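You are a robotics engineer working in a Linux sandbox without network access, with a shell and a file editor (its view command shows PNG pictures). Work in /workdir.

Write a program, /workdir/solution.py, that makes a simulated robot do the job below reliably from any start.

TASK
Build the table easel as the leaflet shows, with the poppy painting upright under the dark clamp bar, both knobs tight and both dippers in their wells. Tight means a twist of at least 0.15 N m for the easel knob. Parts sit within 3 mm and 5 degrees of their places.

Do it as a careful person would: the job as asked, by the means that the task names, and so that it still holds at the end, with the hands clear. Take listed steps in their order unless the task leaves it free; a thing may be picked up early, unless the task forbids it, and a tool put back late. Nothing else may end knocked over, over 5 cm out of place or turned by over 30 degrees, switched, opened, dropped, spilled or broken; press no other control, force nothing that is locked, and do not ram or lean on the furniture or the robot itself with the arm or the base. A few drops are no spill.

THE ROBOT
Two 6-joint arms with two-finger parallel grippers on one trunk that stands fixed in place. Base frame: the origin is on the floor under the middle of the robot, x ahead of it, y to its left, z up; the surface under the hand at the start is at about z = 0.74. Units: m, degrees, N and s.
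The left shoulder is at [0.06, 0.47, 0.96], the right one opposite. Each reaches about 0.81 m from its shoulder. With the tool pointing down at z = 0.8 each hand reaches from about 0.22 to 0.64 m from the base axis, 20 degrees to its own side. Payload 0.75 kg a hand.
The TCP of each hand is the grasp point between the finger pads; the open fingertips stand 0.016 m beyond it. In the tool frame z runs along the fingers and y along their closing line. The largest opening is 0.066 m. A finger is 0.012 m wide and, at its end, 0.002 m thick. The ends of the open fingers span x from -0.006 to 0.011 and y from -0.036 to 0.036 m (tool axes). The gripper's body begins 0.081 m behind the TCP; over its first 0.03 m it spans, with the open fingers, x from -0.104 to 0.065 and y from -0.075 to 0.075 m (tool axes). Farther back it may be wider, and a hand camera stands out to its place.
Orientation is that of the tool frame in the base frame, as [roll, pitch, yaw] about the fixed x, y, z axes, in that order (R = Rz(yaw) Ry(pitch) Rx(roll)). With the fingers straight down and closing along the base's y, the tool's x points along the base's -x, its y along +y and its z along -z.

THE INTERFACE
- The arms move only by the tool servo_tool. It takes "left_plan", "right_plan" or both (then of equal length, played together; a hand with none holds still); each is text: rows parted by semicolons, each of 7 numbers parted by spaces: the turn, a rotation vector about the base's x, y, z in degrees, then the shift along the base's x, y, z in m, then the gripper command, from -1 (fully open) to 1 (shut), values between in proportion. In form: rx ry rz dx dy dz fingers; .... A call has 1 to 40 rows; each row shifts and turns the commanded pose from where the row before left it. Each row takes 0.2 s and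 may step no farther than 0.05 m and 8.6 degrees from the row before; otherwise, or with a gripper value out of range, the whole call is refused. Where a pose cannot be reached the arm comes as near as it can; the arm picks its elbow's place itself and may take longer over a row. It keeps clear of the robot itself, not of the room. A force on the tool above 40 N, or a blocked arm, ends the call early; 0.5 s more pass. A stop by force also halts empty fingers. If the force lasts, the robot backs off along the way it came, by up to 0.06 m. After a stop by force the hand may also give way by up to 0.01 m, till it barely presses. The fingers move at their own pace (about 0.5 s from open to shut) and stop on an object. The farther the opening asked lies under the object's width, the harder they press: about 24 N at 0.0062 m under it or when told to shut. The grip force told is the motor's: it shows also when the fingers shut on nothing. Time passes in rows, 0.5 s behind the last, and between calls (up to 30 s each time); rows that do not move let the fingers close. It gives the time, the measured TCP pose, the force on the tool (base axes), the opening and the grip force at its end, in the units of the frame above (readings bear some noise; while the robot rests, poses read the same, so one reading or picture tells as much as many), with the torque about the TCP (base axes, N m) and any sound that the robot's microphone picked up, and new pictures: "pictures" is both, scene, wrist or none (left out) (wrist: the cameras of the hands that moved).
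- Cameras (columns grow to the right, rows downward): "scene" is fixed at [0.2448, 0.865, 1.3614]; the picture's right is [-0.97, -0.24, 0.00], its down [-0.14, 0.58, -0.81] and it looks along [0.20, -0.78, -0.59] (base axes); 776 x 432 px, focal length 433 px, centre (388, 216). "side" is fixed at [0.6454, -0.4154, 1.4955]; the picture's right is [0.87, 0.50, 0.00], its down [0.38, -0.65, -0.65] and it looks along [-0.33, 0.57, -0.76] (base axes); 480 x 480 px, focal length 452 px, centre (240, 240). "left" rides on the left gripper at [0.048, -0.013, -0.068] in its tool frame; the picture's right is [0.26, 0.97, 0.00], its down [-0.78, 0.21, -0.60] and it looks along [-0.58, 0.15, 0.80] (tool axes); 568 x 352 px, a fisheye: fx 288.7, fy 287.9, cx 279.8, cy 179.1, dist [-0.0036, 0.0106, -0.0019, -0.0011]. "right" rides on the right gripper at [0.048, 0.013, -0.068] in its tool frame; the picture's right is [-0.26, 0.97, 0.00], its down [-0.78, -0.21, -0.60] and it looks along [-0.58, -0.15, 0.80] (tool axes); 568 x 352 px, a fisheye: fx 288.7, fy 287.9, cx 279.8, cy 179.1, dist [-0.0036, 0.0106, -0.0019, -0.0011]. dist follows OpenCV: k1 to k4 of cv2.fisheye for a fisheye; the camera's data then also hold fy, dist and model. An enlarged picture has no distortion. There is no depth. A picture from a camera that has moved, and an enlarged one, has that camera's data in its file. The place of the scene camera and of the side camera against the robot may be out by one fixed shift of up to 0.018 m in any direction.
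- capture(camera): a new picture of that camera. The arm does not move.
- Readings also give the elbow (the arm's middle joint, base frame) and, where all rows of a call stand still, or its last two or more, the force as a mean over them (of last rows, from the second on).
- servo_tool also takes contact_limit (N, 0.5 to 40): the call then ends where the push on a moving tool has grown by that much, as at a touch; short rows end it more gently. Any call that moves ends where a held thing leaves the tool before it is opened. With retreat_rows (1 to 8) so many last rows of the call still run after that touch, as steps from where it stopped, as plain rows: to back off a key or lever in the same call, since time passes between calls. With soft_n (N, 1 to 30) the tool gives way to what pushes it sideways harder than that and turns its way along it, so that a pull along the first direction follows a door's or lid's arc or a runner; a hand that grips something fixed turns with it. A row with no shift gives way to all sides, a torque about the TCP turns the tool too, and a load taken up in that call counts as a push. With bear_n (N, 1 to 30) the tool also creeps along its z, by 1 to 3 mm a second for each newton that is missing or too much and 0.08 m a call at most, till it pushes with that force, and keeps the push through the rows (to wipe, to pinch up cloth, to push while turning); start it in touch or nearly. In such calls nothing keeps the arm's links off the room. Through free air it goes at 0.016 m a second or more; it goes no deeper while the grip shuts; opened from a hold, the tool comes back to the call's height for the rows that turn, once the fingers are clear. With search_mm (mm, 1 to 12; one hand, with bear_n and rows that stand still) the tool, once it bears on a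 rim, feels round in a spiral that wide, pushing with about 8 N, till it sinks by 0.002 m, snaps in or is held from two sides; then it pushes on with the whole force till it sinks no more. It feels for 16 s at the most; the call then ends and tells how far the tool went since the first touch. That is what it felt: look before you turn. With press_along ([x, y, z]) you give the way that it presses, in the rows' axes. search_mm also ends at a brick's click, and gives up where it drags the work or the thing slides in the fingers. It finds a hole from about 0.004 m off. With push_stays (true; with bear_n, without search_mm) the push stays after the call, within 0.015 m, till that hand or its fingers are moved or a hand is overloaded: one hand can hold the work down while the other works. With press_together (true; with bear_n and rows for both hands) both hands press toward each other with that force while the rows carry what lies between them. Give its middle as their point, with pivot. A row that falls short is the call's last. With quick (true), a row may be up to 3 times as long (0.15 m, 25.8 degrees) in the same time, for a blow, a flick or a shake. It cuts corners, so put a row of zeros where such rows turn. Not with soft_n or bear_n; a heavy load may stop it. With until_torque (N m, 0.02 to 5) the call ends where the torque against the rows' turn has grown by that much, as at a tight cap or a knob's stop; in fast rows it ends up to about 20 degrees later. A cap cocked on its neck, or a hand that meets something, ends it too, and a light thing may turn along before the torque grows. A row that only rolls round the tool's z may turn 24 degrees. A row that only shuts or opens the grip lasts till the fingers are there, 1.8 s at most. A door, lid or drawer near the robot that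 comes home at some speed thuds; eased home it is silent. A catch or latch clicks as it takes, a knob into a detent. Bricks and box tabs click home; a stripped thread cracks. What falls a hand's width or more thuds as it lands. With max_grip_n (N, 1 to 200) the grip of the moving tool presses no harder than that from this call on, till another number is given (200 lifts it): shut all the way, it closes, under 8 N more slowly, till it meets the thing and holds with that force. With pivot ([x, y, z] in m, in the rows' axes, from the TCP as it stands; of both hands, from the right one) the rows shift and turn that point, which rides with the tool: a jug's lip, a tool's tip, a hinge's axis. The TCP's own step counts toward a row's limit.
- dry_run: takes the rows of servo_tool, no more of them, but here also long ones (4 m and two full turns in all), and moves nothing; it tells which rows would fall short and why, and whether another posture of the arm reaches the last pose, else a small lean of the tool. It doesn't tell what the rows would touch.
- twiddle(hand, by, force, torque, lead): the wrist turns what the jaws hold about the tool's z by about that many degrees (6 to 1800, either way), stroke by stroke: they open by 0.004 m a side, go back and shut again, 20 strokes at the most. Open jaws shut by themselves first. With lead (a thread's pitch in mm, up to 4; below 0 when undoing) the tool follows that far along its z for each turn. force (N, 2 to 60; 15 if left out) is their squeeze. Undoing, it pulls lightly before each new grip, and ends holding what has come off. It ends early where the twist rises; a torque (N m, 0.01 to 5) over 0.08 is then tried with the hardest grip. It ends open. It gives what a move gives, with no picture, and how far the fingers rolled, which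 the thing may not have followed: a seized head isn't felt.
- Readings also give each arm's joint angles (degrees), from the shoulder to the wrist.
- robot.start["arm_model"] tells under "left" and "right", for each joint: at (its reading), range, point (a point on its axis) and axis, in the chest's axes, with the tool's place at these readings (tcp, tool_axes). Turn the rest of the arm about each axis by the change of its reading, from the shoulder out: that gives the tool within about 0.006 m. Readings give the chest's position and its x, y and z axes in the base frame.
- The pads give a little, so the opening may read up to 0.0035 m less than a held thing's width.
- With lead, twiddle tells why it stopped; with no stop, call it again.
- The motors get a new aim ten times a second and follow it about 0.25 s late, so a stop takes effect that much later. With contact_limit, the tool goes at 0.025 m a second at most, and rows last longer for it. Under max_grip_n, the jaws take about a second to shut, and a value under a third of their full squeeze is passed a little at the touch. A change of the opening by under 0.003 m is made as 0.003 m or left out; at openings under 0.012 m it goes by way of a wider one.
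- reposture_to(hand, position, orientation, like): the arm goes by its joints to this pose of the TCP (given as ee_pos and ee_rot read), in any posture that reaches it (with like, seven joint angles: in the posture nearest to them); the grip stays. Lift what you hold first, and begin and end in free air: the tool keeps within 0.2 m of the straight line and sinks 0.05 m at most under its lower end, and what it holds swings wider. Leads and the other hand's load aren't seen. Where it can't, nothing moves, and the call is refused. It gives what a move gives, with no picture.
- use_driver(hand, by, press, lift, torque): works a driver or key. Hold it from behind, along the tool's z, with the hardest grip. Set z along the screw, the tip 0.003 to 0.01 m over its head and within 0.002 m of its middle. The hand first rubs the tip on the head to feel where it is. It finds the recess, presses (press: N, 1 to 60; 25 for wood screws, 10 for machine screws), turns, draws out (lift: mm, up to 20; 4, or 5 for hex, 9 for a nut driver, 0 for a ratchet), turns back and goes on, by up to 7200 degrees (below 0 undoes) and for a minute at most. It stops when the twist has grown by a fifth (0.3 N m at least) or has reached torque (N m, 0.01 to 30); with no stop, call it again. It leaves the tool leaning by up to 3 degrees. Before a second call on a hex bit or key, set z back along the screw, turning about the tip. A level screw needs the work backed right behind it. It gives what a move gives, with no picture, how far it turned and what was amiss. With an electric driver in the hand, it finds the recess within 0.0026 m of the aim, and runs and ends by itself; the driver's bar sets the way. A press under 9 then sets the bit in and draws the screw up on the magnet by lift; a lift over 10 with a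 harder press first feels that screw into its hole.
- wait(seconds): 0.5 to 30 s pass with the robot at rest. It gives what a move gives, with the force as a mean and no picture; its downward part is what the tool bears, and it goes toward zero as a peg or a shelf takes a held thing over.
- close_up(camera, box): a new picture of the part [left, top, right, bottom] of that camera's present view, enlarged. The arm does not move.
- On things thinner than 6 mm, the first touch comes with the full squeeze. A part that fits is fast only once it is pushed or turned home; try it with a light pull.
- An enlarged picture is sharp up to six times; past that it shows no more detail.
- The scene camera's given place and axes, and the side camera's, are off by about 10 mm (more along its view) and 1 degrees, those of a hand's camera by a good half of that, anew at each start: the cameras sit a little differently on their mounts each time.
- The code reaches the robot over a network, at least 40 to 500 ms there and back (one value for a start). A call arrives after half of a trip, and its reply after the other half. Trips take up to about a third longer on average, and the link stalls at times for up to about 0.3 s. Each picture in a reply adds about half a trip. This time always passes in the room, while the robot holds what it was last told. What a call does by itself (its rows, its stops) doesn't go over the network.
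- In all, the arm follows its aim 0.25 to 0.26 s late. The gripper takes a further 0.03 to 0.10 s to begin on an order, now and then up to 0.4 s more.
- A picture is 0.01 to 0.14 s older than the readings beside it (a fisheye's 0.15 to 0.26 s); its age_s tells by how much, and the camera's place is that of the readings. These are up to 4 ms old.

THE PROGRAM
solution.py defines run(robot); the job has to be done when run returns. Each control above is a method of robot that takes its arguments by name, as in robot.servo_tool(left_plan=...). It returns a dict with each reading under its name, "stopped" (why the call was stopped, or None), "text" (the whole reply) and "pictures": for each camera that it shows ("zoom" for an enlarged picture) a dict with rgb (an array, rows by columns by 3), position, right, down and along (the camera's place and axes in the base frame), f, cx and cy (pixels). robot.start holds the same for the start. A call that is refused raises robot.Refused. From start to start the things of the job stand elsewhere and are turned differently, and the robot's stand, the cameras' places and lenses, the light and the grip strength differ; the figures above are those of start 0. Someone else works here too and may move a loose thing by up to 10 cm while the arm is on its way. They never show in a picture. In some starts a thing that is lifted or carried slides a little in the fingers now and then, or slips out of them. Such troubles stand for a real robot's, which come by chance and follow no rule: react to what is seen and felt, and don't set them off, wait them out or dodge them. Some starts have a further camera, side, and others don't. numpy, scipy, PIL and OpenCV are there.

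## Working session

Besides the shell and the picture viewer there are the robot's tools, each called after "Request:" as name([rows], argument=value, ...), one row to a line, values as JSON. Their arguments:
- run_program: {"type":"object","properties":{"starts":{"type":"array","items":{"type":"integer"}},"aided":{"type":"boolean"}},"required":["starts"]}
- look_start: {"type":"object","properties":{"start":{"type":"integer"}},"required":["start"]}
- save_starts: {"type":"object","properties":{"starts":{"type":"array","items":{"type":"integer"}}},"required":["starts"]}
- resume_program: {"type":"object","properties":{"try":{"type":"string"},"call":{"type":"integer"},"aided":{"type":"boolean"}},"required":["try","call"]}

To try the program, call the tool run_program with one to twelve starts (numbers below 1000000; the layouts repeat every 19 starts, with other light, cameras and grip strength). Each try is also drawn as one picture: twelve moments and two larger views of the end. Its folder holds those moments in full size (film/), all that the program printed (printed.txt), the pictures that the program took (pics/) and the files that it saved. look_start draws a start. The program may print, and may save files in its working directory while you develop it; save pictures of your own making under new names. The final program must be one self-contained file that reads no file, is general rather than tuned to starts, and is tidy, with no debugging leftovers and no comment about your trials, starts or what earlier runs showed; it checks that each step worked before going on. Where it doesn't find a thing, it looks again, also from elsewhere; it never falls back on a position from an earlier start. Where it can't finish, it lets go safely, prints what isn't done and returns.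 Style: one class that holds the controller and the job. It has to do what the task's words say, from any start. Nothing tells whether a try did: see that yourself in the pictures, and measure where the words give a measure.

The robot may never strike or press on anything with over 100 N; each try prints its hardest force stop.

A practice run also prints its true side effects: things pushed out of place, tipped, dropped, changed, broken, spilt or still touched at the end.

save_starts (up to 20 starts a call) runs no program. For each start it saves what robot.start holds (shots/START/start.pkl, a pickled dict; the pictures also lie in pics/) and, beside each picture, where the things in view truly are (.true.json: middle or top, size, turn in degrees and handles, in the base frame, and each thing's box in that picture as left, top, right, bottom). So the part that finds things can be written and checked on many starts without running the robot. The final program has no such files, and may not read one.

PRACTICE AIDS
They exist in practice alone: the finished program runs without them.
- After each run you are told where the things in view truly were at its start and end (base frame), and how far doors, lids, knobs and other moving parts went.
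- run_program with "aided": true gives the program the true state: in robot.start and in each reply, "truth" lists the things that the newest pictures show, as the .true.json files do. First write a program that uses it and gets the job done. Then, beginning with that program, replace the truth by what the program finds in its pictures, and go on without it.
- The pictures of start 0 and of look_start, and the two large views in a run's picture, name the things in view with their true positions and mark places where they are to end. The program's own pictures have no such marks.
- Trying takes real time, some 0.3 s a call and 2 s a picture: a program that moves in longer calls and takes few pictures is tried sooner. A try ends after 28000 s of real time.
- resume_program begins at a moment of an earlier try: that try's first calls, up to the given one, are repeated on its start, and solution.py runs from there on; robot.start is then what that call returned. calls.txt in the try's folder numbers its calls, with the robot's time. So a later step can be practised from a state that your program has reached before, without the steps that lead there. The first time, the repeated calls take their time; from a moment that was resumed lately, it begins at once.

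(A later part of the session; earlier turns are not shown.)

```bash
cd /workdir; cat src/40_head.py src/50_belief.py
```

```text
# ---------------------------------------------------------------- the job

VIEW_NOISE = spread(.05, .1)
DRIFT = spread(.12, .4)
FITS = .6
MAST_PLAY = spread([.6, .4, .4], .2, MAST[:3, 3])
GRIP_POINT = (3, 0, 8)
SLIDE = spread([.7, 4, .7], [4, .2, 4], GRIP_POINT)
NUDGED, SHOVED = spread([0, 0, .8], [2, 2, 0]), spread([0, 0, 4], [10, 10, 0])
BACK_OFF, LIFT, HOVER, GAP = 50., 45., 18., 10.
TOLERANCE = np.array([5, 5, 5, 3, 3, 3])
HANDOVER_COST, RELAY_COST = 1.3, 2.5
THREAD_RISE, THREAD_TURN, FIRST_STROKE, TIGHT = 6., 2160., 60., .2
THREAD_START = shift(z=THREAD_RISE - 2)
FURNITURE = np.concatenate([bulk(-300, 172, -900, 900, 0, 858).solids, bulk(170, 1100, -1200, 900, 0, TABLE_HEIGHT).solids])
FLOOR = np.array(bulk(-400, 400, -400, 400, -20, 0).solids)
LOW_AIR = np.array(bulk(170, 1100, -900, 900, 0, TABLE_HEIGHT + 180).solids)
END_FOR_END = shift(*MODELS['clamp bar'].middle) @ turn(Z, 180) @ shift(*-MODELS['clamp bar'].middle)
SOUGHT = (*BOARDS, 'painting', 'ledge', 'clamp bar', 'post 1', 'post 2', 'head rail', 'dipper 1', 'dipper 2', 'knob 1', 'knob 2')


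def require(condition, complaint):
    if not condition:
        raise RuntimeError(complaint)


class EaselBuilder:
    """Holds what is believed about the scene, the control of the arms and the steps of the job."""

    def __init__(self, robot):
        self.robot = robot
        self.random = np.random.default_rng(0)
        self.frames, self.covariance = {}, np.zeros((0, 0))
        self.lost, self.turned, self.tried = set(), {}, defaultdict(list)
        self.arms, self.lenses, self.tints = {}, dict(robot.start['pictures']), {}
        self.keep_out, self.areas, self.site, self.stop = FURNITURE, None, None, None
        self.add('table', None, shift(z=TABLE_HEIGHT), spread([.1, .1, 0], [0, 0, 2]))
        for hand in HANDS:
            start = read_pose(robot.start, hand)
            read = read_joints(robot.start, hand)
            self.arms[hand] = Record(offsets=np.zeros(6), read=read, aim=read + dead_band(hand, read)[0], load=None,
                                     made_good=np.zeros(6), marks=None, skewed=None, width=0., opening=FULL_OPENING, asked=FULL_OPENING)
            self.add(hand + ' shoulder', None, SHOULDER[hand], spread(.4, 5))
            self.add(hand + ' flange', hand + ' shoulder', np.eye(4), spread(1.2, 2.5))
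            self.add(hand + ' drift', hand + ' flange', np.eye(4), DRIFT)
            self.add(hand, hand + ' drift', np.eye(4), spread(.3, 1), hand + ' palm')
            self.add(hand + ' camera', hand, inverse(start) @ camera_pose(self.lenses[hand]), spread(.5, 4))
            for finger_name in ('finger+', 'finger-'):
                self.add(f'{hand} {finger_name}', hand, np.eye(4), spread(0, [0, .2, 0]), finger_name)
        self.fixed_cameras = [name for name in self.lenses if name not in HANDS]
        for name in self.fixed_cameras:
            self.add(name + ' camera', None, camera_pose(self.lenses[name]), spread(.8, [12, 12, 18]))
        self.note(robot.start)

    # ------------------------------------------------------------ belief

    def add(self, name, parent, T, doubt, kind=None):
        """Enters a frame, or enters it anew, with an error that is independent of all others."""
        if name in self.frames:
            slot, kind = self.frames[name].slot, kind or self.frames[name].kind
        else:
            slot = slice(len(self.covariance), len(self.covariance) + 6)
            self.covariance = np.pad(self.covariance, (0, 6))
        self.frames[name] = Record(parent=parent, T=T, slot=slot, kind=kind)
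        self.covariance[slot] = self.covariance[:, slot] = 0
        self.covariance[slot, slot] = doubt

    def lineage(self, name):
        return [name] + self.lineage(self.frames[name].parent) if name else []

    def place(self, name):
        frame = self.frames[name]
        return self.place(frame.parent) @ frame.T if frame.parent else frame.T

    def relative(self, name, origin):
        return inverse(self.place(origin)) @ self.place(name)

    def joints(self, hand):
        return self.arms[hand].read + self.arms[hand].offsets

    def sensitivity(self, name, origin):
        """How the errors of all frames move one frame, in its own axes, against another."""
        J = np.zeros((6, len(self.covariance)))
        ours, theirs = set(self.lineage(name)), set(self.lineage(origin))
        for link in ours ^ theirs:
            frame = self.frames[link]
            if link.endswith('flange'):
                hand = link.split()[0]
                moves = adjoint(self.place(frame.parent)) @ joint_twists(hand, self.joints(hand))
            else:
                moves = adjoint(self.place(link))
            J[:, frame.slot] = moves if link in ours else -moves
        return adjoint(inverse(self.place(name))) @ J

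    def doubt(self, name, origin):
        J = self.sensitivity(name, origin)
        return J @ self.covariance @ J.T

    def blur(self, name, origin):
        """How far (one standard deviation) a corner of the thing may be from where it is believed to be."""
        corners = MODELS[self.frames[name].kind].solids.reshape(-1, 1, 3)
        J = np.concatenate([np.cross(np.eye(3), corners) * DEG, np.eye(3) + 0 * corners], 1)
        return np.sqrt(np.einsum('nik,ij,njk->n', J, self.doubt(name, origin), J).max())

    def loosen(self, name, doubt):
        slot = self.frames[name].slot
        self.covariance[slot, slot] += doubt

    def attach(self, name, parent, doubt):
        """From now on the frame moves with another parent."""
        frame, J = self.frames[name], self.sensitivity(name, parent)
        frame.T, frame.parent = self.relative(name, parent), parent
        self.covariance[frame.slot] = J @ self.covariance
        self.covariance[:, frame.slot] = self.covariance @ J.T
        self.loosen(name, doubt)

    def relabel(self, name, twin):
        """Turns the frame of a thing into that of one of its twins."""
        frame, A = self.frames[name], adjoint(inverse(twin))
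        frame.T = frame.T @ twin
        self.covariance[frame.slot] = A @ self.covariance[frame.slot]
        self.covariance[:, frame.slot] = self.covariance[:, frame.slot] @ A.T

    def remember(self):
        return (self.covariance.copy(), {name: frame.T for name, frame in self.frames.items()},
                {hand: arm.offsets for hand, arm in self.arms.items()})

    def restore(self, memory, correction=None):
        """Goes back to a remembered belief, with or without a correction of its errors."""
        self.covariance, poses, offsets = memory[0].copy(), *memory[1:]
        correction = np.zeros(len(self.covariance)) if correction is None else correction
        for name, frame in self.frames.items():
            frame.T = poses[name] @ twist(correction[frame.slot])
        for hand, arm in self.arms.items():
            flange = self.frames[hand + ' flange']
            arm.offsets = offsets[hand] + correction[flange.slot]
            flange.T = links(hand, self.joints(hand))[3]

    def measure(self, name, origin, error, noise):
        """Takes in that a frame, seen from another, is off by this twist, give or take the noise."""
        J = self.sensitivity(name, origin)
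        gain = self.covariance @ J.T @ np.linalg.inv(J @ self.covariance @ J.T + noise)
        self.restore(self.remember(), gain @ error)
        self.covariance -= gain @ J @ self.covariance

    def note(self, reply):
        """Takes over the readings of a reply. What was known of a hand's drift fades as it moves."""
        self.reply = reply
        for hand, arm in self.arms.items():
            before, arm.read = arm.read, read_joints(reply, hand)
            arm.opening = reply[hand + '_gripper_width'] * 1000
            self.frames[hand + ' flange'].T = links(hand, self.joints(hand))[3]
            self.frames[hand + ' finger+'].T = shift(y=arm.opening / 2)
            self.frames[hand + ' finger-'].T = shift(y=-arm.opening / 2)
            drift, kept = self.frames[hand + ' drift'], np.exp(-np.abs(arm.read - before).max() / 40)
            drift.T = twist(untwist(drift.T) * kept)
            self.covariance[drift.slot] *= kept
            self.covariance[:, drift.slot] *= kept
            self.loosen(hand + ' drift', DRIFT * (1 - kept ** 2))
        return reply

    def things(self, on='table'):
        """The things at known places that stand on the table, or those of the easel."""
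        return [name for name, frame in self.frames.items() if frame.kind and on in self.lineage(name) and name not in self.lost]

    def loads(self):
        return [arm.load for arm in self.arms.values() if arm.load]

    def named(self, kind, parents):
        return [name for name, frame in self.frames.items() if frame.kind == kind and frame.parent in parents and name not in self.lost]

    def solids(self, name):
        return carried(self.place(name), MODELS[self.frames[name].kind].solids)

    def arm_solids(self, hand, q):
        upper, fore = (self.place(hand + ' shoulder') @ T for T in links(hand, q)[:2])
        return np.concatenate([carried(upper, MODELS['upper arm'].solids), carried(fore, MODELS['forearm'].solids)], -3)

    def all_solids(self, but=()):
        things = [self.solids(name) for name, frame in self.frames.items() if frame.kind and name not in but]
        return np.concatenate(things + [self.arm_solids(hand, self.joints(hand)) for hand in HANDS if hand not in but])

    # ------------------------------------------------------------ seeing

    def view(self, camera, picture):
        if camera not in self.tints:
            self.tints[camera] = table_tint(self.lenses[camera])
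        tones = colours(picture) - self.tints[camera]
        return Record(camera=camera, frame=camera + ' camera', picture=picture, tones=tones, grain=grain(tones))

    def outline_in(self, view, name, nudge=np.zeros(6)):
        body, back = MODELS[self.frames[name].kind], inverse(self.place(name) @ twist(nudge))
        blockers = np.concatenate([body.solids, carried(back, self.all_solids(but=[name]))])
        return outline(body, view.picture, back @ self.place(view.frame), blockers)

    def align(self, view, name, need=FITS):
        """Corrects the belief so that the thing's edges lie on those of the view, if enough of them can.
        Gives the share of its edge points that fit, or None if too few are in view."""
        memory, J = self.remember(), self.sensitivity(name, view.frame)
        root = np.linalg.cholesky(J @ self.covariance @ J.T + VIEW_NOISE)
        whiten = np.linalg.inv(root).T
        gain, guess, reach, share = self.covariance @ J.T @ whiten, np.zeros(6), None, None
        for stage in range(5):
            line = self.outline_in(view, name, VIEW_NOISE @ whiten @ guess)
            if len(line.uv) < 12:
                share = share and 0.
                break
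            slopes, tries = line.slopes @ root, guess[None]
            if reach is None:
                reach = max(2.5 * np.percentile(np.linalg.norm(slopes, axis=1) / line.scale, 80), 2.5)
                tries = np.r_[tries, self.random.normal(size=(int(min(4 * reach, 60)), 6))]
                need += .15 * ramp(reach, 6, 20)
            found = edges_across(view, line, int(np.clip(reach * np.median(line.scale), 4, 120)))
            widths = np.geomspace(reach / (3 if stage else 5), max(reach / 10, .25), 9)
            guess, rest, fits = pull_onto_edges(slopes, line.scale, *found, guess, tries, widths)
            self.restore(memory, gain @ guess)
            share = fits.mean()
            if reach < 2:
                break
            reach = np.clip(reach / 3.5, 1.2, 25 / 2 ** stage)
        if share and share >= need and guess @ guess < 36:
            self.covariance -= gain @ (np.eye(6) - rest) @ gain.T
            return share
        self.restore(memory)
        return share and min(share, need - .01)


    def follow_up(self, view, name, doubt, carrier=None):
        """Aligns a thing. Unless it fits well, it is also sought as if it, or its carrier, had moved by about the doubt."""
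        before = self.remember()
        near, after = self.align(view, name) or 0, self.remember()
        if near < .85:
            self.restore(before)
            self.loosen(carrier or name, doubt)
            if (self.align(view, name) or 0) >= max(near + .1, .7):
                return True
            self.restore(after)
        return near >= FITS
```

```bash
cd /workdir; cat src/55_looking.py src/35_parts.py
```

```text
    def check_facing(self, view, name):
        """From afar the clamp bar looks the same end for end. If a close view fits better the other way round, it is turned."""
        if name == 'clamp bar' and self.frames[name].parent != 'mast':
            before, fitting = self.remember(), []
            for twin in (np.eye(4), END_FOR_END):
                self.relabel(name, twin)
                self.loosen(name, spread(1, 1))
                fitting.append((self.align(view, name, 0) or 0) * len(self.outline_in(view, name).uv))
                self.restore(before)
            self.facing = fitting
            if fitting[1] > 1.05 * fitting[0] + 5:
                self.relabel(name, END_FOR_END)
                require(False, 'the clamp bar is the other way round')

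    def edge_points(self, name, near=None, radius=np.inf):
        """Points just off the thing's edges, in the world."""
        samples = MODELS[self.frames[name].kind].samples
        points = apply(self.place(name), samples[:, :3] + .5 * (samples[:, 6:9] + samples[:, 9:12]))
        return points if near is None else points[np.linalg.norm(points - near, axis=1) < radius]

    def shown(self, camera, points, eye=None, solids=None):
        eye = self.place(camera + ' camera') if eye is None else eye
        solids = self.all_solids() if solids is None else solids
        return in_frame(self.lenses[camera], apply(inverse(eye), points)) & ~hidden(points, eye[:3, 3], solids)

    def snap(self, camera, points=None, border=15):
        """A picture, enlarged round the points if they fill only a part of it. None if they are not in view."""
        lens, box = self.lenses[camera], None
        if points is not None:
            seen = apply(inverse(self.place(camera + ' camera')), points[self.shown(camera, points)])
            if len(seen) < 8:
                return None
            uv, size = pixels(lens, seen), np.array(lens['rgb'].shape[1::-1])
            half = np.maximum(np.ptp(uv, axis=0) / 2 + border * lens['f'] / np.linalg.norm(seen, axis=1).mean(), 30)
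            middle = (uv.min(0) + uv.max(0)) / 2
            if (half / size).max() < .3:
                box = [int(side) for side in (*np.maximum(middle - half, 0), *np.minimum(middle + half, size))]
        self.note(self.robot.wait(seconds=.5))
        for hand in HANDS:
            self.check_hold(hand)
        reply = self.robot.close_up(camera=camera, box=box) if box else self.robot.capture(camera=camera)
        return self.view(camera, reply['pictures']['zoom' if box else camera])

    def sight(self, hand, name, doubt, carrier=None, view=None):
        """Follows a thing up in a hand's view and, if that leaves it in doubt, with the fixed cameras.
        The hand that holds the painting sees it edge on, which is too little to seek it by."""
        edge_on = self.arms[hand].load == name == 'painting'
        seen = self.follow_up(view or self.snap(hand), name, doubt * (not edge_on), carrier)
        for camera in self.fixed_cameras:
            if edge_on or not seen or self.blur(name, hand) > 8:
                view = self.snap(camera, self.edge_points(name), 40)
                seen |= bool(view) and self.follow_up(view, name, doubt, carrier)
        return seen

    def find_lookout(self, hand, groups, across=None, avoid=None, distance=(200, 330), pitch=(100, 175), eagerness=1.):
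        """A posture from which the hand's camera sees each group of points, at right angles to across if given."""
        points, count = np.concatenate(groups), 3000
        aims = turn(Z, self.random.uniform(0, 360, count)) @ turn(Y, self.random.uniform(*pitch, count))
        eyes = (shift(*(points.min(0) + points.max(0)) / 2) @ aims @ shift(z=-self.random.uniform(*distance, count))
                @ turn(Z, self.random.uniform(0, 360, count)) @ turn(X, self.random.uniform(-18, 5, count)))
        q, margin = self.postures(hand, eyes @ self.relative(hand, hand + ' camera'))
        cost = eagerness * np.abs(q - self.joints(hand)) @ [2, 2, 2, 1, 1, .5] / 600 + self.random.uniform(0, .1, count)
        if across is not None:
            cost += (eyes[:, :3, 2] @ across) ** 2
        others, own = self.all_solids(but=self.own_frames(hand)), self.hand_solids(hand)
        best = np.flatnonzero(margin > 10)
        veiled = np.mean([hidden(eyes[best, :3, 3], point, others) for group in groups for point in self.random.choice(group, 6)], 0)
        best = best[np.argsort(cost[best] + 2 * veiled)[:120]]
        best = best[self.room(hand, q[best], avoid=avoid) > 22][:40]
        for i in best:
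            solids = np.concatenate([others, carried(eyes[i] @ self.relative(hand, hand + ' camera'), own)])
            cost[i] -= sum(np.sqrt(self.shown(hand, group[::1 + len(group) // 40], eyes[i], solids).mean())
                           for group in groups) * 3 / len(groups)
        return q[best[np.argsort(cost[best])]]

    def go_look(self, hand, groups, **wishes):
        return any(self.travel(hand, q) for q in self.find_lookout(hand, groups, **wishes)[:3])

# ---------------------------------------------------------------- how each part is held and where it goes

def pinches(width, cost, x=0., y=0., z=0., facing=(0, 180), tilt=0., depth=12., skew=0):
    """Tool poses in a part's frame, for all combinations of the values. The fingertips reach depth past the
    point and close along the y axis, turned by facing about z; the tool leans by tilt about the closing line.
    Skew is the greatest angle by which the fingers may be out of square with the part as they take it up."""
    x, y, z, facing, tilt, depth = grid(*map(np.atleast_1d, (x, y, z, facing, tilt, depth)))
    poses = shift(x, y, z) @ turn(Z, facing) @ turn(Y, tilt) @ turn(X, 180) @ shift(-3, 0, depth - 16)
    return Record(poses=poses, widths=width + 0. * x, skews=skew + 0 * x, costs=cost(Record(x=x, z=z, tilt=abs(tilt))) + 0 * x)


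def part(*grips, twins=(0,), entry=0., engaged=25., presses=(3, 6, 9)):
    """Twins are the turns about z that leave a part the same. Entry is the height over its seat at which it starts to
    go in; from engaged on it may be let go. Presses are the depths aimed for below the seat to get it home."""
    return Record(**{key: np.concatenate([getattr(g, key) for g in grips]) for key in ('poses', 'widths', 'skews', 'costs')},
                  twins=turn(Z, twins), entry=entry, engaged=engaged, presses=presses)


def skewed(degrees):
    return shift(z=10) @ turn(X, degrees) @ shift(z=-10)


def tails(tools):
    """A point behind each tool pose, by which grips are told apart."""
    return tools[..., :3, 3] - 100 * tools[..., :3, 2]


AROUND = np.arange(24) * 15
LEANS = np.arange(-60, 61, 10)
SKEWS = (0, -10, 10, -16, 16, -22, 22)
STUD_START = POST_LENGTH - SOCKET_DEPTH
STUD_END = STUD_TIP - SOCKET_DEPTH
CLAMP_LEVEL = LEDGE_THICKNESS + PAINTING_HEIGHT

PARTS = {
    'base': part(pinches(32, lambda g: g.tilt / 100, x=[-POST_X, POST_X], y=-24, z=14, facing=[90, 270], tilt=LEANS, depth=8),
                 pinches(60.8, lambda g: g.tilt / 100, y=-74.6, z=14, tilt=LEANS, depth=8)),
    'post': part(pinches(16, lambda g: abs(g.z - 125) / 100, z=[100, 125, 150, 175], facing=0,
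                         tilt=[sign * t for sign in (1, -1) for t in range(40, 121, 10)], depth=10),
                 twins=(0, 90, 180, 270), entry=SOCKET_DEPTH),
    'ledge': part(pinches(46.2, lambda g: abs(g.x) / 200, x=[-102, -92, -50, -25, 0, 25, 50, 92, 102], y=-6.9, z=8, tilt=LEANS, depth=8),
                  entry=STUD_END),
    'painting': part(pinches(4, lambda g: abs(g.x) / 150, x=[-45, -30, 30, 45], z=140, tilt=LEANS, depth=10),
                     pinches(4, lambda g: abs(g.x) / 150, x=[-15, 0, 15], z=140, tilt=LEANS, depth=10, skew=10),
                     pinches(4, lambda g: abs(g.x) / 75 + .3, x=[-20, 0, 20], z=147, tilt=LEANS, depth=6, skew=22),
                     *(pinches(4, lambda g: .4, x=96 * side, z=[65, 90, 115], facing=facing, depth=7,
                               tilt=np.arange(30, 111, 10) * side * (1 if facing == 0 else -1))
                       for side, facing in product((1, -1), (0, 180))),
                     entry=10, engaged=5, presses=(2,)),
    'clamp bar': part(pinches(40.2, lambda g: abs(g.x) / 200 + (g.z - 11) / 20, x=np.arange(-84, 85, 21), y=-3.9, z=[11, 17],
                              tilt=LEANS, depth=8, skew=22), entry=STUD_END - CLAMP_LEVEL),
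    'head rail': part(pinches(24, lambda g: abs(g.x) / 200, x=np.arange(-80, 81, 20), z=8, facing=0, tilt=LEANS, depth=6),
                      twins=(0, 180), entry=STUD_END - STUD_START, engaged=14),
    'knob': part(pinches(27.6, lambda g: g.tilt / 80, z=15, facing=0, tilt=LEANS[2:-2], depth=11.5),
                 pinches(27.6, lambda g: .8, z=12, facing=0, tilt=[-90, -70, -50, -45, -40, 40, 45, 50, 70, 90], depth=6.5),
                 twins=AROUND, entry=STUD_END - STUD_START - HEAD_THICKNESS),
    'dipper': part(pinches(40, lambda g: g.tilt / 100, z=30, facing=0, tilt=LEANS, depth=9), twins=AROUND, entry=12, engaged=3.7, presses=(3, 6)),
}
SEATS = {
    'post': MAST @ shift([POST_X, -POST_X], 0, -SOCKET_DEPTH),
    'ledge': MAST[None],
    'painting': MAST @ shift(0, [-11], LEDGE_THICKNESS),
    'clamp bar': MAST @ shift(z=[CLAMP_LEVEL]),
    'head rail': MAST @ shift(z=[STUD_START]),
    'knob': MAST @ shift([POST_X, -POST_X], 0, STUD_START + HEAD_THICKNESS),
    'dipper': WELLS,
}
SMALL = ('knob', 'dipper')
HOSTS = {kind: 'base' if kind in ('post', 'dipper') else 'mast' for kind in SEATS}
```

```bash
cd /workdir; cat src/70_handling.py src/80_fitting.py
```

```text
    # ------------------------------------------------------------ handling

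    def in_hand(self, name, doubt):
        """A doubt in the frame of the hand that holds a thing, as a doubt of the thing."""
        A = adjoint(inverse(self.frames[name].T))
        return A @ doubt @ A.T

    def check_hold(self, hand):
        arm = self.arms[hand]
        if arm.load and arm.opening < max(arm.width - 8, 1):
            name, arm.load = arm.load, None
            self.add(name, 'table', shift(z=-TABLE_HEIGHT), SHOVED)
            self.lost.add(name)
            require(False, f'the {name} slipped out of the fingers')

    def mark_load(self, hand, view):
        """Notes where the load's edges show in the hand's own camera."""
        arm = self.arms[hand]
        line, arm.marks = self.outline_in(view, arm.load), None
        if len(line.uv):
            offset, strength = edges_across(view, line, 4)
            line.uv += offset[:, :1] * line.normal
            line.slopes = line.slopes @ adjoint(inverse(self.frames[arm.load].T))
            sharp = strength[:, 0] > .4
            arm.marks = Record(**{key: value[sharp] for key, value in vars(line).items()}) if sharp.sum() > 15 else None

    def track_load(self, hand, view, slack):
        """Finds the marked edges again and moves the load with them. Tells whether they were found."""
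        arm, root = self.arms[hand], np.linalg.cholesky(SLIDE)
        offset, strength = edges_across(view, arm.marks, 30)
        tries = np.r_[np.zeros((1, 6)), self.random.normal(size=(40, 6))]
        slide, rest, fits = pull_onto_edges(arm.marks.slopes @ root, arm.marks.scale, offset, strength, tries[0], tries, np.geomspace(1.2, .2, 9))
        still = (strength * np.exp(-.5 * (offset / np.maximum(.2 * arm.marks.scale, .8)[:, None]) ** 2)).max(1) > .2
        moved = fits.sum() > 1.05 * still.sum() + 2
        if (fits if moved else still).mean() < (.7 if moved else .5):
            return False
        self.loosen(arm.load, self.in_hand(arm.load, root @ rest @ root.T * (2 if moved else slack ** 2)))
        if moved:
            self.frames[arm.load].T = twist(root @ slide) @ self.frames[arm.load].T
            self.mark_load(hand, view)
        return True

    def seek_load(self, hand):
        """Seeks a load that may have swung far round in the fingers. Tells whether it has."""
        name, views = self.arms[hand].load, []
        frame = self.frames[name]
        for view in filter(None, [self.snap(hand), *(self.snap(camera, self.edge_points(name), 120) for camera in self.fixed_cameras)]):
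            self.retain(view, views)
        self.set_aside(views, name)
        angles, across, along = grid(np.arange(-90, 91, 3), [-10, -5, 0, 5, 10], [-5, 0, 5, 10])
        grips = shift(across, 0, along) @ shift(*GRIP_POINT) @ turn(Y, angles) @ inverse(shift(*GRIP_POINT)) @ frame.T
        scores = self.score(views, frame.kind, self.place(hand) @ grips, 3)
        swung = scores.max() > max(scores[abs(angles) < 8].max() + .05, .33)
        if swung:
            self.arms[hand].marks = None
            self.add(name, hand, grips[np.argmax(scores)], np.zeros((6, 6)))
            self.loosen(name, self.in_hand(name, SLIDE + spread([1.5, 0, 1.5], .5, GRIP_POINT)))
        return swung

    def measure_load(self, hand, view):
        name = self.arms[hand].load
        self.arms[hand].marks = None
        if (self.sight(hand, name, self.in_hand(name, spread([4, 20, 4], [10, 1, 10], GRIP_POINT)), view=view)
                or self.seek_load(hand) and self.sight(hand, name, self.in_hand(name, SLIDE), view=view)):
            self.mark_load(hand, view)

    def check_load(self, hand, slack=.7):
        """Looks whether the load has slid in the fingers, and if so how far."""
        arm = self.arms[hand]
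        if arm.skewed:
            return self.close_on(arm.skewed)
        view = self.snap(hand)
        tracked = arm.marks and self.track_load(hand, view, slack)
        if not tracked:
            self.loosen(arm.load, self.in_hand(arm.load, SLIDE * slack ** 2))
        if not tracked or self.blur(arm.load, hand) > 8:
            self.measure_load(hand, view)

    def close_on(self, plan, lightly=False):
        """Shuts the fingers. They centre the thing and square it as far as it gives way; along the pads it stays where it was."""
        hand, name, arm, skew = plan.hand, plan.name, self.arms[plan.hand], abs(plan.skew)
        off = untwist(self.relative(name, hand) @ plan.grip) * [0, 1, 0, 1, 0, 1]
        self.set_fingers(hand, plan.width - .8 if lightly else 0)
        view = self.snap(hand)
        arm.skewed = plan if lightly or skew and arm.opening > plan.width - .4 else None
        if not max(plan.width - 5, 1) < arm.opening < plan.width + 5 + skew / 3:
            self.set_fingers(hand, plan.width + GAP + skew / 3)
            self.back_off(hand)
            self.lost.update([] if self.frames[name].parent in HANDS else [name])
            require(False, f'the fingers missed the {name}')
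        arm.load, arm.width = name, plan.width
        left = np.sign(plan.skew) * np.clip(np.arctan2(arm.opening - plan.width + .9, 12) / DEG, 0, skew)
        self.add(name, hand, twist(off) @ inverse(plan.grip @ skewed(left)), np.zeros((6, 6)))
        self.loosen(name, self.in_hand(name, spread([1.5 + min(skew / 4, 3) * bool(arm.skewed), 2, 1.5 + skew / 8], [1.5, .5, 1.5], GRIP_POINT)))
        self.measure_load(hand, view)

    def release(self, hand):
        arm = self.arms[hand]
        arm.load = None
        self.set_fingers(hand, arm.width + GAP)

    def back_off(self, hand):
        self.glide(hand, self.place(hand) @ shift(z=-BACK_OFF), 6)

    def approach(self, hand, name, tool, opening):
        """Brings the open fingers round a thing and makes sure on the way that it still is where it was seen."""
        planned, built_in = self.place(name), name in self.things('base')
        self.tried[name, hand].append(tails(planned @ tool))
        require(self.room(hand, self.joints(hand)[None])[0] > 25 or self.park(hand), f'the {hand} hand could not get clear')
        self.set_fingers(hand, opening)
        self.move_to(hand, planned @ tool @ shift(z=-BACK_OFF))
        for back, tolerance in ((20, [1, 1, 1, 2, 1.5, 4]), (0, [.8, .8, .8, 1.5, 1, 1.5])):
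            self.loosen(name, spread([.2, .2, .5], [1, 1, .3]))
            view = self.snap(hand)
            if not self.sight(hand, name, *((SHOVED, 'base') if built_in else (spread([3, 3, 5], [8, 8, 3]), None)), view):
                self.lost.update([] if self.frames[name].parent in HANDS else [name])
                self.glide(hand, planned @ tool @ shift(z=-BACK_OFF))
                require(False, f'the {name} is not where it was seen')
            if back:
                self.check_facing(view, name)
            if back and np.linalg.norm(((self.place(name) - planned) @ tool)[:3, 3]) > 10:
                self.move_to(hand, self.place(name) @ tool @ shift(z=-BACK_OFF))
            goal = self.place(name) @ tool @ shift(z=-back)
            if not self.settle(hand, hand, goal, tolerance, 5) and np.abs(step_between(goal, self.place(hand))).max() > 6:
                self.back_off(hand)
                require(False, f'the fingers could not get round the {name}')

    def grasp(self, plan):
        """A skewed grip on the painting is light till it has been raised, since it would jam it in its holder."""
        self.approach(plan.hand, plan.name, plan.grip @ skewed(plan.skew), plan.width + GAP + abs(plan.skew) / 3)
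        self.close_on(plan, lightly=plan.skew != 0 and plan.name == 'painting')

    def pick_up(self, plan):
        self.park(OTHER[plan.hand])
        self.grasp(plan)
        self.lift(plan.hand)

    def lift(self, hand):
        """Raises the load, and raises it further while that frees it from what is round it."""
        for rise in (LIFT, 18, 18):
            tools = shift(z=[0, rise]) @ self.place(hand)
            here, there = self.room(hand, self.postures(hand, tools)[0])
            if rise < LIFT and not self.arms[hand].skewed and (here > 26 or there < here + 3):
                break
            self.glide(hand, tools[1], 4)
            self.check_load(hand)
        if not self.arms[hand].marks and self.seek_load(hand):
            self.check_load(hand)

    def hand_over(self, giver, plan):
        self.park(plan.hand)
        self.move_to(giver, plan.place @ self.relative(giver, plan.name))
        self.check_load(giver)
        self.grasp(plan)
        self.release(giver)
        self.back_off(giver)
        self.park(giver)
        self.check_load(plan.hand)

    def set_down(self, hand, place):
        """Stands the load on the table or a board."""
        name = self.arms[hand].load
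        self.park(OTHER[hand])
        self.move_to(hand, shift(z=LIFT) @ place @ self.relative(hand, name))
        self.check_load(hand)
        self.settle(hand, name, shift(z=12) @ place, [1, 1, 1, 2, 2, 3])
        self.glide(hand, shift(z=-4) @ place @ self.relative(hand, name), 3, touching=True)
        self.add(name, 'table', inverse(self.place('table')) @ place, spread(.5, 3) if name != 'base' else spread([.1, .1, 2], [3, 3, .2]))
        self.release(hand)
        self.back_off(hand)
        if not self.sight(hand, name, SHOVED):
            self.lost.add(name)
            require(False, f'the {name} does not stand where it was put')

    def bring(self, kind, seat):
        """Fetches a part, unless a hand has it already, and changes the grip till it can seat the part."""
        for _ in range(5):
            target = self.place('base') @ seat
            if not self.named(kind, HANDS):
                require(self.named(kind, ['table']), f'the {kind} was not found')
                plan = self.plan_fetch(self.named(kind, ['table']), target)
                require(plan, f'no grip can bring the {kind} to its place')
                self.pick_up(plan)
            name = self.named(kind, HANDS)[0]
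            hand = self.frames[name].parent
            grip, width = self.relative(hand, name), self.arms[hand].width
            merit = self.rate_seating(hand, name, target, grip[None], np.array([width]))
            if merit.max() > -np.inf:
                self.relabel(name, inverse(PARTS[kind].twins[np.argmax(merit)]))
                return hand, name
            puts = {either: self.rate_grips(either, name, target) for either in HANDS}
            passing = self.plan_passing(hand, name, grip, width, puts)
            if passing:
                self.hand_over(hand, passing)
            else:
                relay = self.plan_relay(hand, name, grip, width, puts)
                require(relay, f'the grip on the {name} cannot be changed for one that seats it')
                self.set_down(hand, relay.place)
        require(False, f'the {kind} never came into a grip that seats it')

    # ------------------------------------------------------------ fitting a part

    def nudge_easel(self):
        """Allows for what a touch may have done to the easel."""
        self.loosen('base', NUDGED)
        self.loosen('mast', MAST_PLAY / 2)

    def parts_near(self, spot, reach, but):
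        """The three parts of the easel that have most edges round a spot."""
        counts = {name: len(self.edge_points(name, spot, reach)) for name in self.things('base') if name != but}
        return sorted((name for name in counts if counts[name] > 10), key=lambda name: -counts[name])[:3] or ['base']

    def inspect(self, hand, name, spot, doubt, across=None, avoid=None, reach=130):
        """Looks with a free hand at a part and at the easel round a spot. Tells whether both were made out."""
        around = self.parts_near(spot, reach, name)
        groups = [self.edge_points(name, spot, reach), *(self.edge_points(other, spot, reach) for other in around)]
        if not self.go_look(hand, [np.concatenate(groups[1:]), groups[0]], across=across, avoid=avoid):
            return False
        view = self.snap(hand, np.concatenate(groups))
        if not view or not self.sight_easel(view, around) or not self.follow_up(view, name, doubt):
            return False
        self.check_facing(view, name)
        return True

    def peer(self, hand):
        """A knob or a dipper is best made out by the hand that holds it, which also sees the easel past it. Tells whether it did."""
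        name = self.arms[hand].load
        return bool(self.frames[name].kind in SMALL and self.arms[hand].marks
                    and self.sight_easel(self.snap(hand), self.parts_near(self.place(name)[:3, 3], 130, name)))

    def sight_easel(self, view, names):
        """Aligns parts of the easel; if none fits, the easel is sought farther off."""
        names = sorted(names, key=lambda name: -len(self.outline_in(view, name).uv))
        found = self.follow_up(view, names[0], SHOVED, 'base')
        return any([found] + [(self.align(view, name) or 0) >= FITS for name in names[1:]])

    def crosswise(self, hand):
        return unit(self.place(hand + ' camera')[:3, 2] * [1, 1, 0])

    def over_seat(self, name, seat, height):
        return self.place(HOSTS[self.frames[name].kind]) @ seat @ shift(z=height)

    def error_at(self, name, seat):
        """How far a part is from a seat, in the seat's axes."""
        return untwist(inverse(self.over_seat(name, seat, 0)) @ self.place(name))

    def slide(self, hand, name, seat, height, pace=3.):
        """Moves the load along its seat's axis."""
        self.glide(hand, self.over_seat(name, seat, height) @ self.relative(hand, name), pace, touching=True)

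    def line_up(self, hand, name, seat):
        """Brings the load over its seat and measures, from several sides, how the two lie to each other.
        A post is then held lightly, so that its tapered end can find the socket."""
        kind, watcher = self.frames[name].kind, OTHER[hand]
        entry = PARTS[kind].entry
        self.set_fingers(hand, 0)
        for _ in range(2):
            hover = self.over_seat(name, seat, entry + HOVER) @ self.relative(hand, name)
            if np.linalg.norm(step_between(self.place(hand), hover)) > 12:
                self.move_to(hand, hover)
            self.check_load(hand)
        if kind == 'post':
            self.set_fingers(hand, self.arms[hand].width - 1.8)
        tools = self.over_seat(name, seat, np.linspace(entry + HOVER, 0, 4)) @ self.relative(hand, name)
        avoid = self.swept(hand, np.r_[tools, tools[-1:] @ shift(z=-BACK_OFF)])
        spot, seen = self.over_seat(name, seat, entry)[:3, 3], int(self.peer(hand))
        doubt = self.in_hand(name, spread([4, 8, 4], [5, 2, 5], GRIP_POINT)) * (not seen)
        for look in range(6):
            seen += self.inspect(watcher, name, spot, doubt, self.crosswise(watcher if look else hand) if look or seen else None, avoid)
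            if seen >= 2 and np.diag(self.doubt(name, HOSTS[kind]))[3:5].max() < 1.2 ** 2:
                break
        require(seen, f'the {name} and its place could not be seen together')

    def come_down(self, hand, name, seat):
        """Brings the load to just over its entry. All the last steps go down, so that no joint has to turn back."""
        entry = PARTS[self.frames[name].kind].entry
        self.settle(hand, name, self.over_seat(name, seat, entry + HOVER), [1.5, 1.5, 1.5, 3, 3, 5], 3)
        self.check_load(hand, .3)
        self.peer(hand)
        for attempt in range(5):
            for height in entry + np.array([14, 10.5, 7, 4, 1.5]):
                self.glide(hand, self.over_seat(name, seat, height) @ self.relative(hand, name), 3)
            if np.all(np.abs(self.error_at(name, seat @ shift(z=height))) < np.multiply([.8, .8, .5, .8, .8, 3], 1 + attempt / 4)):
                return
        require(False, f'the {name} could not be lined up')

    def wiggle(self, hand, name, seat, height):
        """Turns the load slowly to and fro for as long as it stays behind the height that it is sent to."""
        for start, end in ((0, 2), (2, 0), (0, -2), (-2, 0), (0, 4), (4, -4), (-4, 0)):
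            if self.error_at(name, seat)[5] > height + 2.5:
                tools = self.over_seat(name, seat, height) @ turn(Z, np.linspace(start, end, abs(end - start) * 5 // 2 + 1))
                self.follow(hand, self.postures(hand, tools @ self.relative(hand, name))[0], touching=True)

    def lower(self, hand, name, seat):
        """Lowers the load along its seat's axis. If it catches before it is well in, it is raised again."""
        kind = self.frames[name].kind
        part, rest = PARTS[kind], self.rest_height(name)
        self.come_down(hand, name, seat)
        heights = [height for height in part.entry - np.r_[2, 8, 18, 28, 38, 60:300:35] if height > rest + 3] + [rest - 1]
        for k, height in enumerate(heights):
            self.slide(hand, name, seat, height)
            if k == 1 and kind in ('post', 'dipper'):
                self.wiggle(hand, name, seat, height)
            if k in (1, 4) or height == heights[-1]:
                self.check_load(hand, .5)
            error = self.error_at(name, seat @ shift(z=height))
            if error[5] > (5.5 if k < 2 else 8) or np.abs(error[:2]).max() > 5:
                break
        if height == heights[-1] or self.error_at(name, seat)[5] < part.engaged:
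            self.press_home(hand, name, seat)
        if self.error_at(name, seat)[5] > part.engaged or kind == 'knob' and not self.on_stud(hand, name, seat):
            self.slide(hand, name, seat, part.entry + HOVER, 4)
            require(False, f'the {name} caught on its way down')

    def rest_height(self, name):
        """The height over its seat down to which a part goes without being turned."""
        return THREAD_RISE * max(1 - self.turned.get(name, 0) / THREAD_TURN, 0) if self.frames[name].kind == 'knob' else 0.

    def press_home(self, hand, name, seat):
        rest = self.rest_height(name)
        for press in PARTS[self.frames[name].kind].presses:
            height = self.error_at(name, seat)[5]
            if press == 3 or height > rest + press / 3:
                self.slide(hand, name, seat, max(rest, height - 3) - press, 2)

    def seat_part(self, name, seat, rise=0.):
        """Enters a part as one of the easel, free only in the ways that its seat leaves it."""
        kind = self.frames[name].kind
        self.add(name, 'base' if kind == 'dipper' else 'mast', seat @ shift(z=rise),
                 spread(.25 if kind == 'post' else [.7, .5, .5], [3 if kind == 'painting' else .4, .5, 2]))
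        self.lost.discard(name)

    def let_go(self, hand, name, seat):
        """Leaves a part in its seat. It may stay as high as it was, or slide down."""
        self.glide(hand, self.place(hand), touching=True)
        rise = max(self.error_at(name, seat)[5], 0) / 2
        self.seat_part(name, seat, rise)
        self.loosen(name, spread(0, rise * Z))
        self.release(hand)

    def withdraw(self, hand):
        self.back_off(hand)
        self.nudge_easel()
        self.park(hand)

    def insert(self, hand, name, seat):
        self.turned.pop(name, None)
        self.park(OTHER[hand])
        self.line_up(hand, name, seat)
        self.lower(hand, name, seat)
        (self.start_knob if self.frames[name].kind == 'knob' else self.let_go)(hand, name, seat)
        self.withdraw(hand)

    def check_seated(self, name, seat):
        """Measures a part that was let go, and tells whether it sits in its seat."""
        spot, seen = self.solids(name).mean((0, 1)), 0
        near, far = sorted(HANDS, key=lambda hand: np.linalg.norm(self.place(hand + ' camera')[:3, 3] - spot))
        for look, hand in enumerate((near, near, near, far, far)):
            seen += self.inspect(hand, name, spot, spread([3, 3, 2], [3, 3, 8]), self.crosswise(hand) if look else None, reach=170)
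            off = untwist(inverse(seat) @ self.frames[name].T)
            off = np.abs(off) * [1, 1, len(PARTS[self.frames[name].kind].twins) < 6, 1, 1, off[5] > 0]
            if seen and np.all(off + np.sqrt(np.diag(self.doubt(name, self.frames[name].parent))) < TOLERANCE - .5):
                break
        self.lost.update([] if seen else [name])
        require(seen, f'the {name} could not be seen in its place')
        return np.all(off < TOLERANCE - .2)

    def refit(self, name, seat):
        """Takes hold again of a part that doesn't sit right. It is pressed home, or lifted out if it is beside its seat."""
        plan = self.plan_fetch([name], self.place('base') @ seat)
        require(plan, f'the {name} does not sit right and cannot be reached')
        self.park(OTHER[plan.hand])
        beside = np.abs(self.error_at(name, seat)[3:5]).max() > 2.5
        self.grasp(plan)
        if beside and self.frames[name].kind in ('painting', 'dipper'):
            self.slide(plan.hand, name, seat, PARTS[self.frames[name].kind].entry + HOVER)
        else:
            self.press_home(plan.hand, name, seat)
            self.let_go(plan.hand, name, seat)
            self.withdraw(plan.hand)

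    # ------------------------------------------------------------ the knobs

    def swing(self, hand, seat, grip, start, end, press=-5.):
        """Turns the tool about the stud, from one angle to another. Unless it presses, it first rises clear of the head rail."""
        angles = np.linspace(start, end, int(abs(end - start) / 7) + 2)
        path = self.postures(hand, self.place('mast') @ seat @ shift(z=-press) @ turn(Z, angles) @ grip)[0]
        return self.follow(hand, path if press > 0 else [self.joints(hand), path[0], *path], touching=press > 0)

    def on_stud(self, hand, name, seat):
        """Looks from the side whether the held knob has gone over the stud's tip, down to the thread."""
        self.nudge_easel()
        self.check_load(hand, .5)
        doubt = self.in_hand(name, SLIDE) * (not self.peer(hand))
        self.inspect(OTHER[hand], name, self.place(name)[:3, 3], doubt, Z)
        return np.all(np.abs(self.error_at(name, seat @ shift(z=THREAD_RISE))[3:]) < [2.5, 2.5, 2])

    def start_knob(self, hand, name, seat):
        """Gives the knob its first turn, pressed onto the stud, and lets it go."""
        self.park(OTHER[hand])
        grip = self.relative(hand, name)
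        stroke = max(self.strokes(hand, name, self.place('mast') @ seat @ THREAD_START, grip[None])[0, 0], FIRST_STROKE)
        self.swing(hand, seat @ shift(z=THREAD_RISE), grip, 0, -stroke, 3)
        self.turned[name] = stroke
        self.seat_part(name, seat, self.rest_height(name))
        self.release(hand)
        self.swing(hand, self.frames[name].T, grip, -stroke, 0)

    def regrip_knob(self, hand, name, grip, angle):
        """Turns the open fingers back to the start of the stroke and shuts them on the knob."""
        arm = self.arms[hand]
        self.swing(hand, self.frames[name].T, grip, angle, 0)
        self.loosen('base', NUDGED / 4)
        self.follow_up(self.snap(hand), name, SHOVED / 3, 'base')
        self.settle(hand, hand, self.place(name) @ grip, [1.5, 1.5, 3, 1.2, 1.2, 1.5], 4)
        self.set_fingers(hand, 0)
        return arm.opening > arm.width - 3

    def tighten(self, name, seat):
        """Screws a knob down stroke by stroke. Near the end of the thread it goes in small steps and feels the twist."""
        self.seat_part(name, seat, self.rest_height(name))
        plan = self.plan_strokes(name, self.place('mast') @ seat)
        require(plan, f'no hand can turn the {name}')
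        hand, angle, free, firm, limit = plan.hand, plan.middle, [.1], [], self.turned[name] + 1.5 * THREAD_TURN
        self.park(OTHER[hand])
        self.arms[hand].width = PARTS['knob'].widths[0]
        self.approach(hand, name, turn(Z, angle) @ plan.grip, self.arms[hand].width + GAP)
        while len(firm) < 2 and self.turned[name] < limit:
            held, angle, felt = self.regrip_knob(hand, name, plan.grip, angle), 0, []
            while held and angle > -plan.stroke and len(firm) < 2 and sum(twist > TIGHT / 2 for twist in felt) < 5:
                step = min(max(THREAD_TURN - 150 - self.turned[name], 8), plan.stroke + angle)
                self.swing(hand, self.frames[name].T, plan.grip, angle, angle - step, 3)
                angle, self.turned[name] = angle - step, self.turned[name] + step
                total = self.place('mast')[:3, :3] @ seat[:3, 2] @ self.reply[hand + '_ft_torque']
                felt.append(total - np.median(free))
                if step > 8:
                    free.append(total)
                elif felt[-1] > TIGHT:
                    firm.append(felt[-1])
            self.seat_part(name, seat, self.rest_height(name))
            self.release(hand)
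            if not held:
                break
        else:
            self.swing(hand, self.frames[name].T, plan.grip, angle, plan.middle)
        self.withdraw(hand)
        require(len(firm) >= 2, f'the {name} did not get tight')
```

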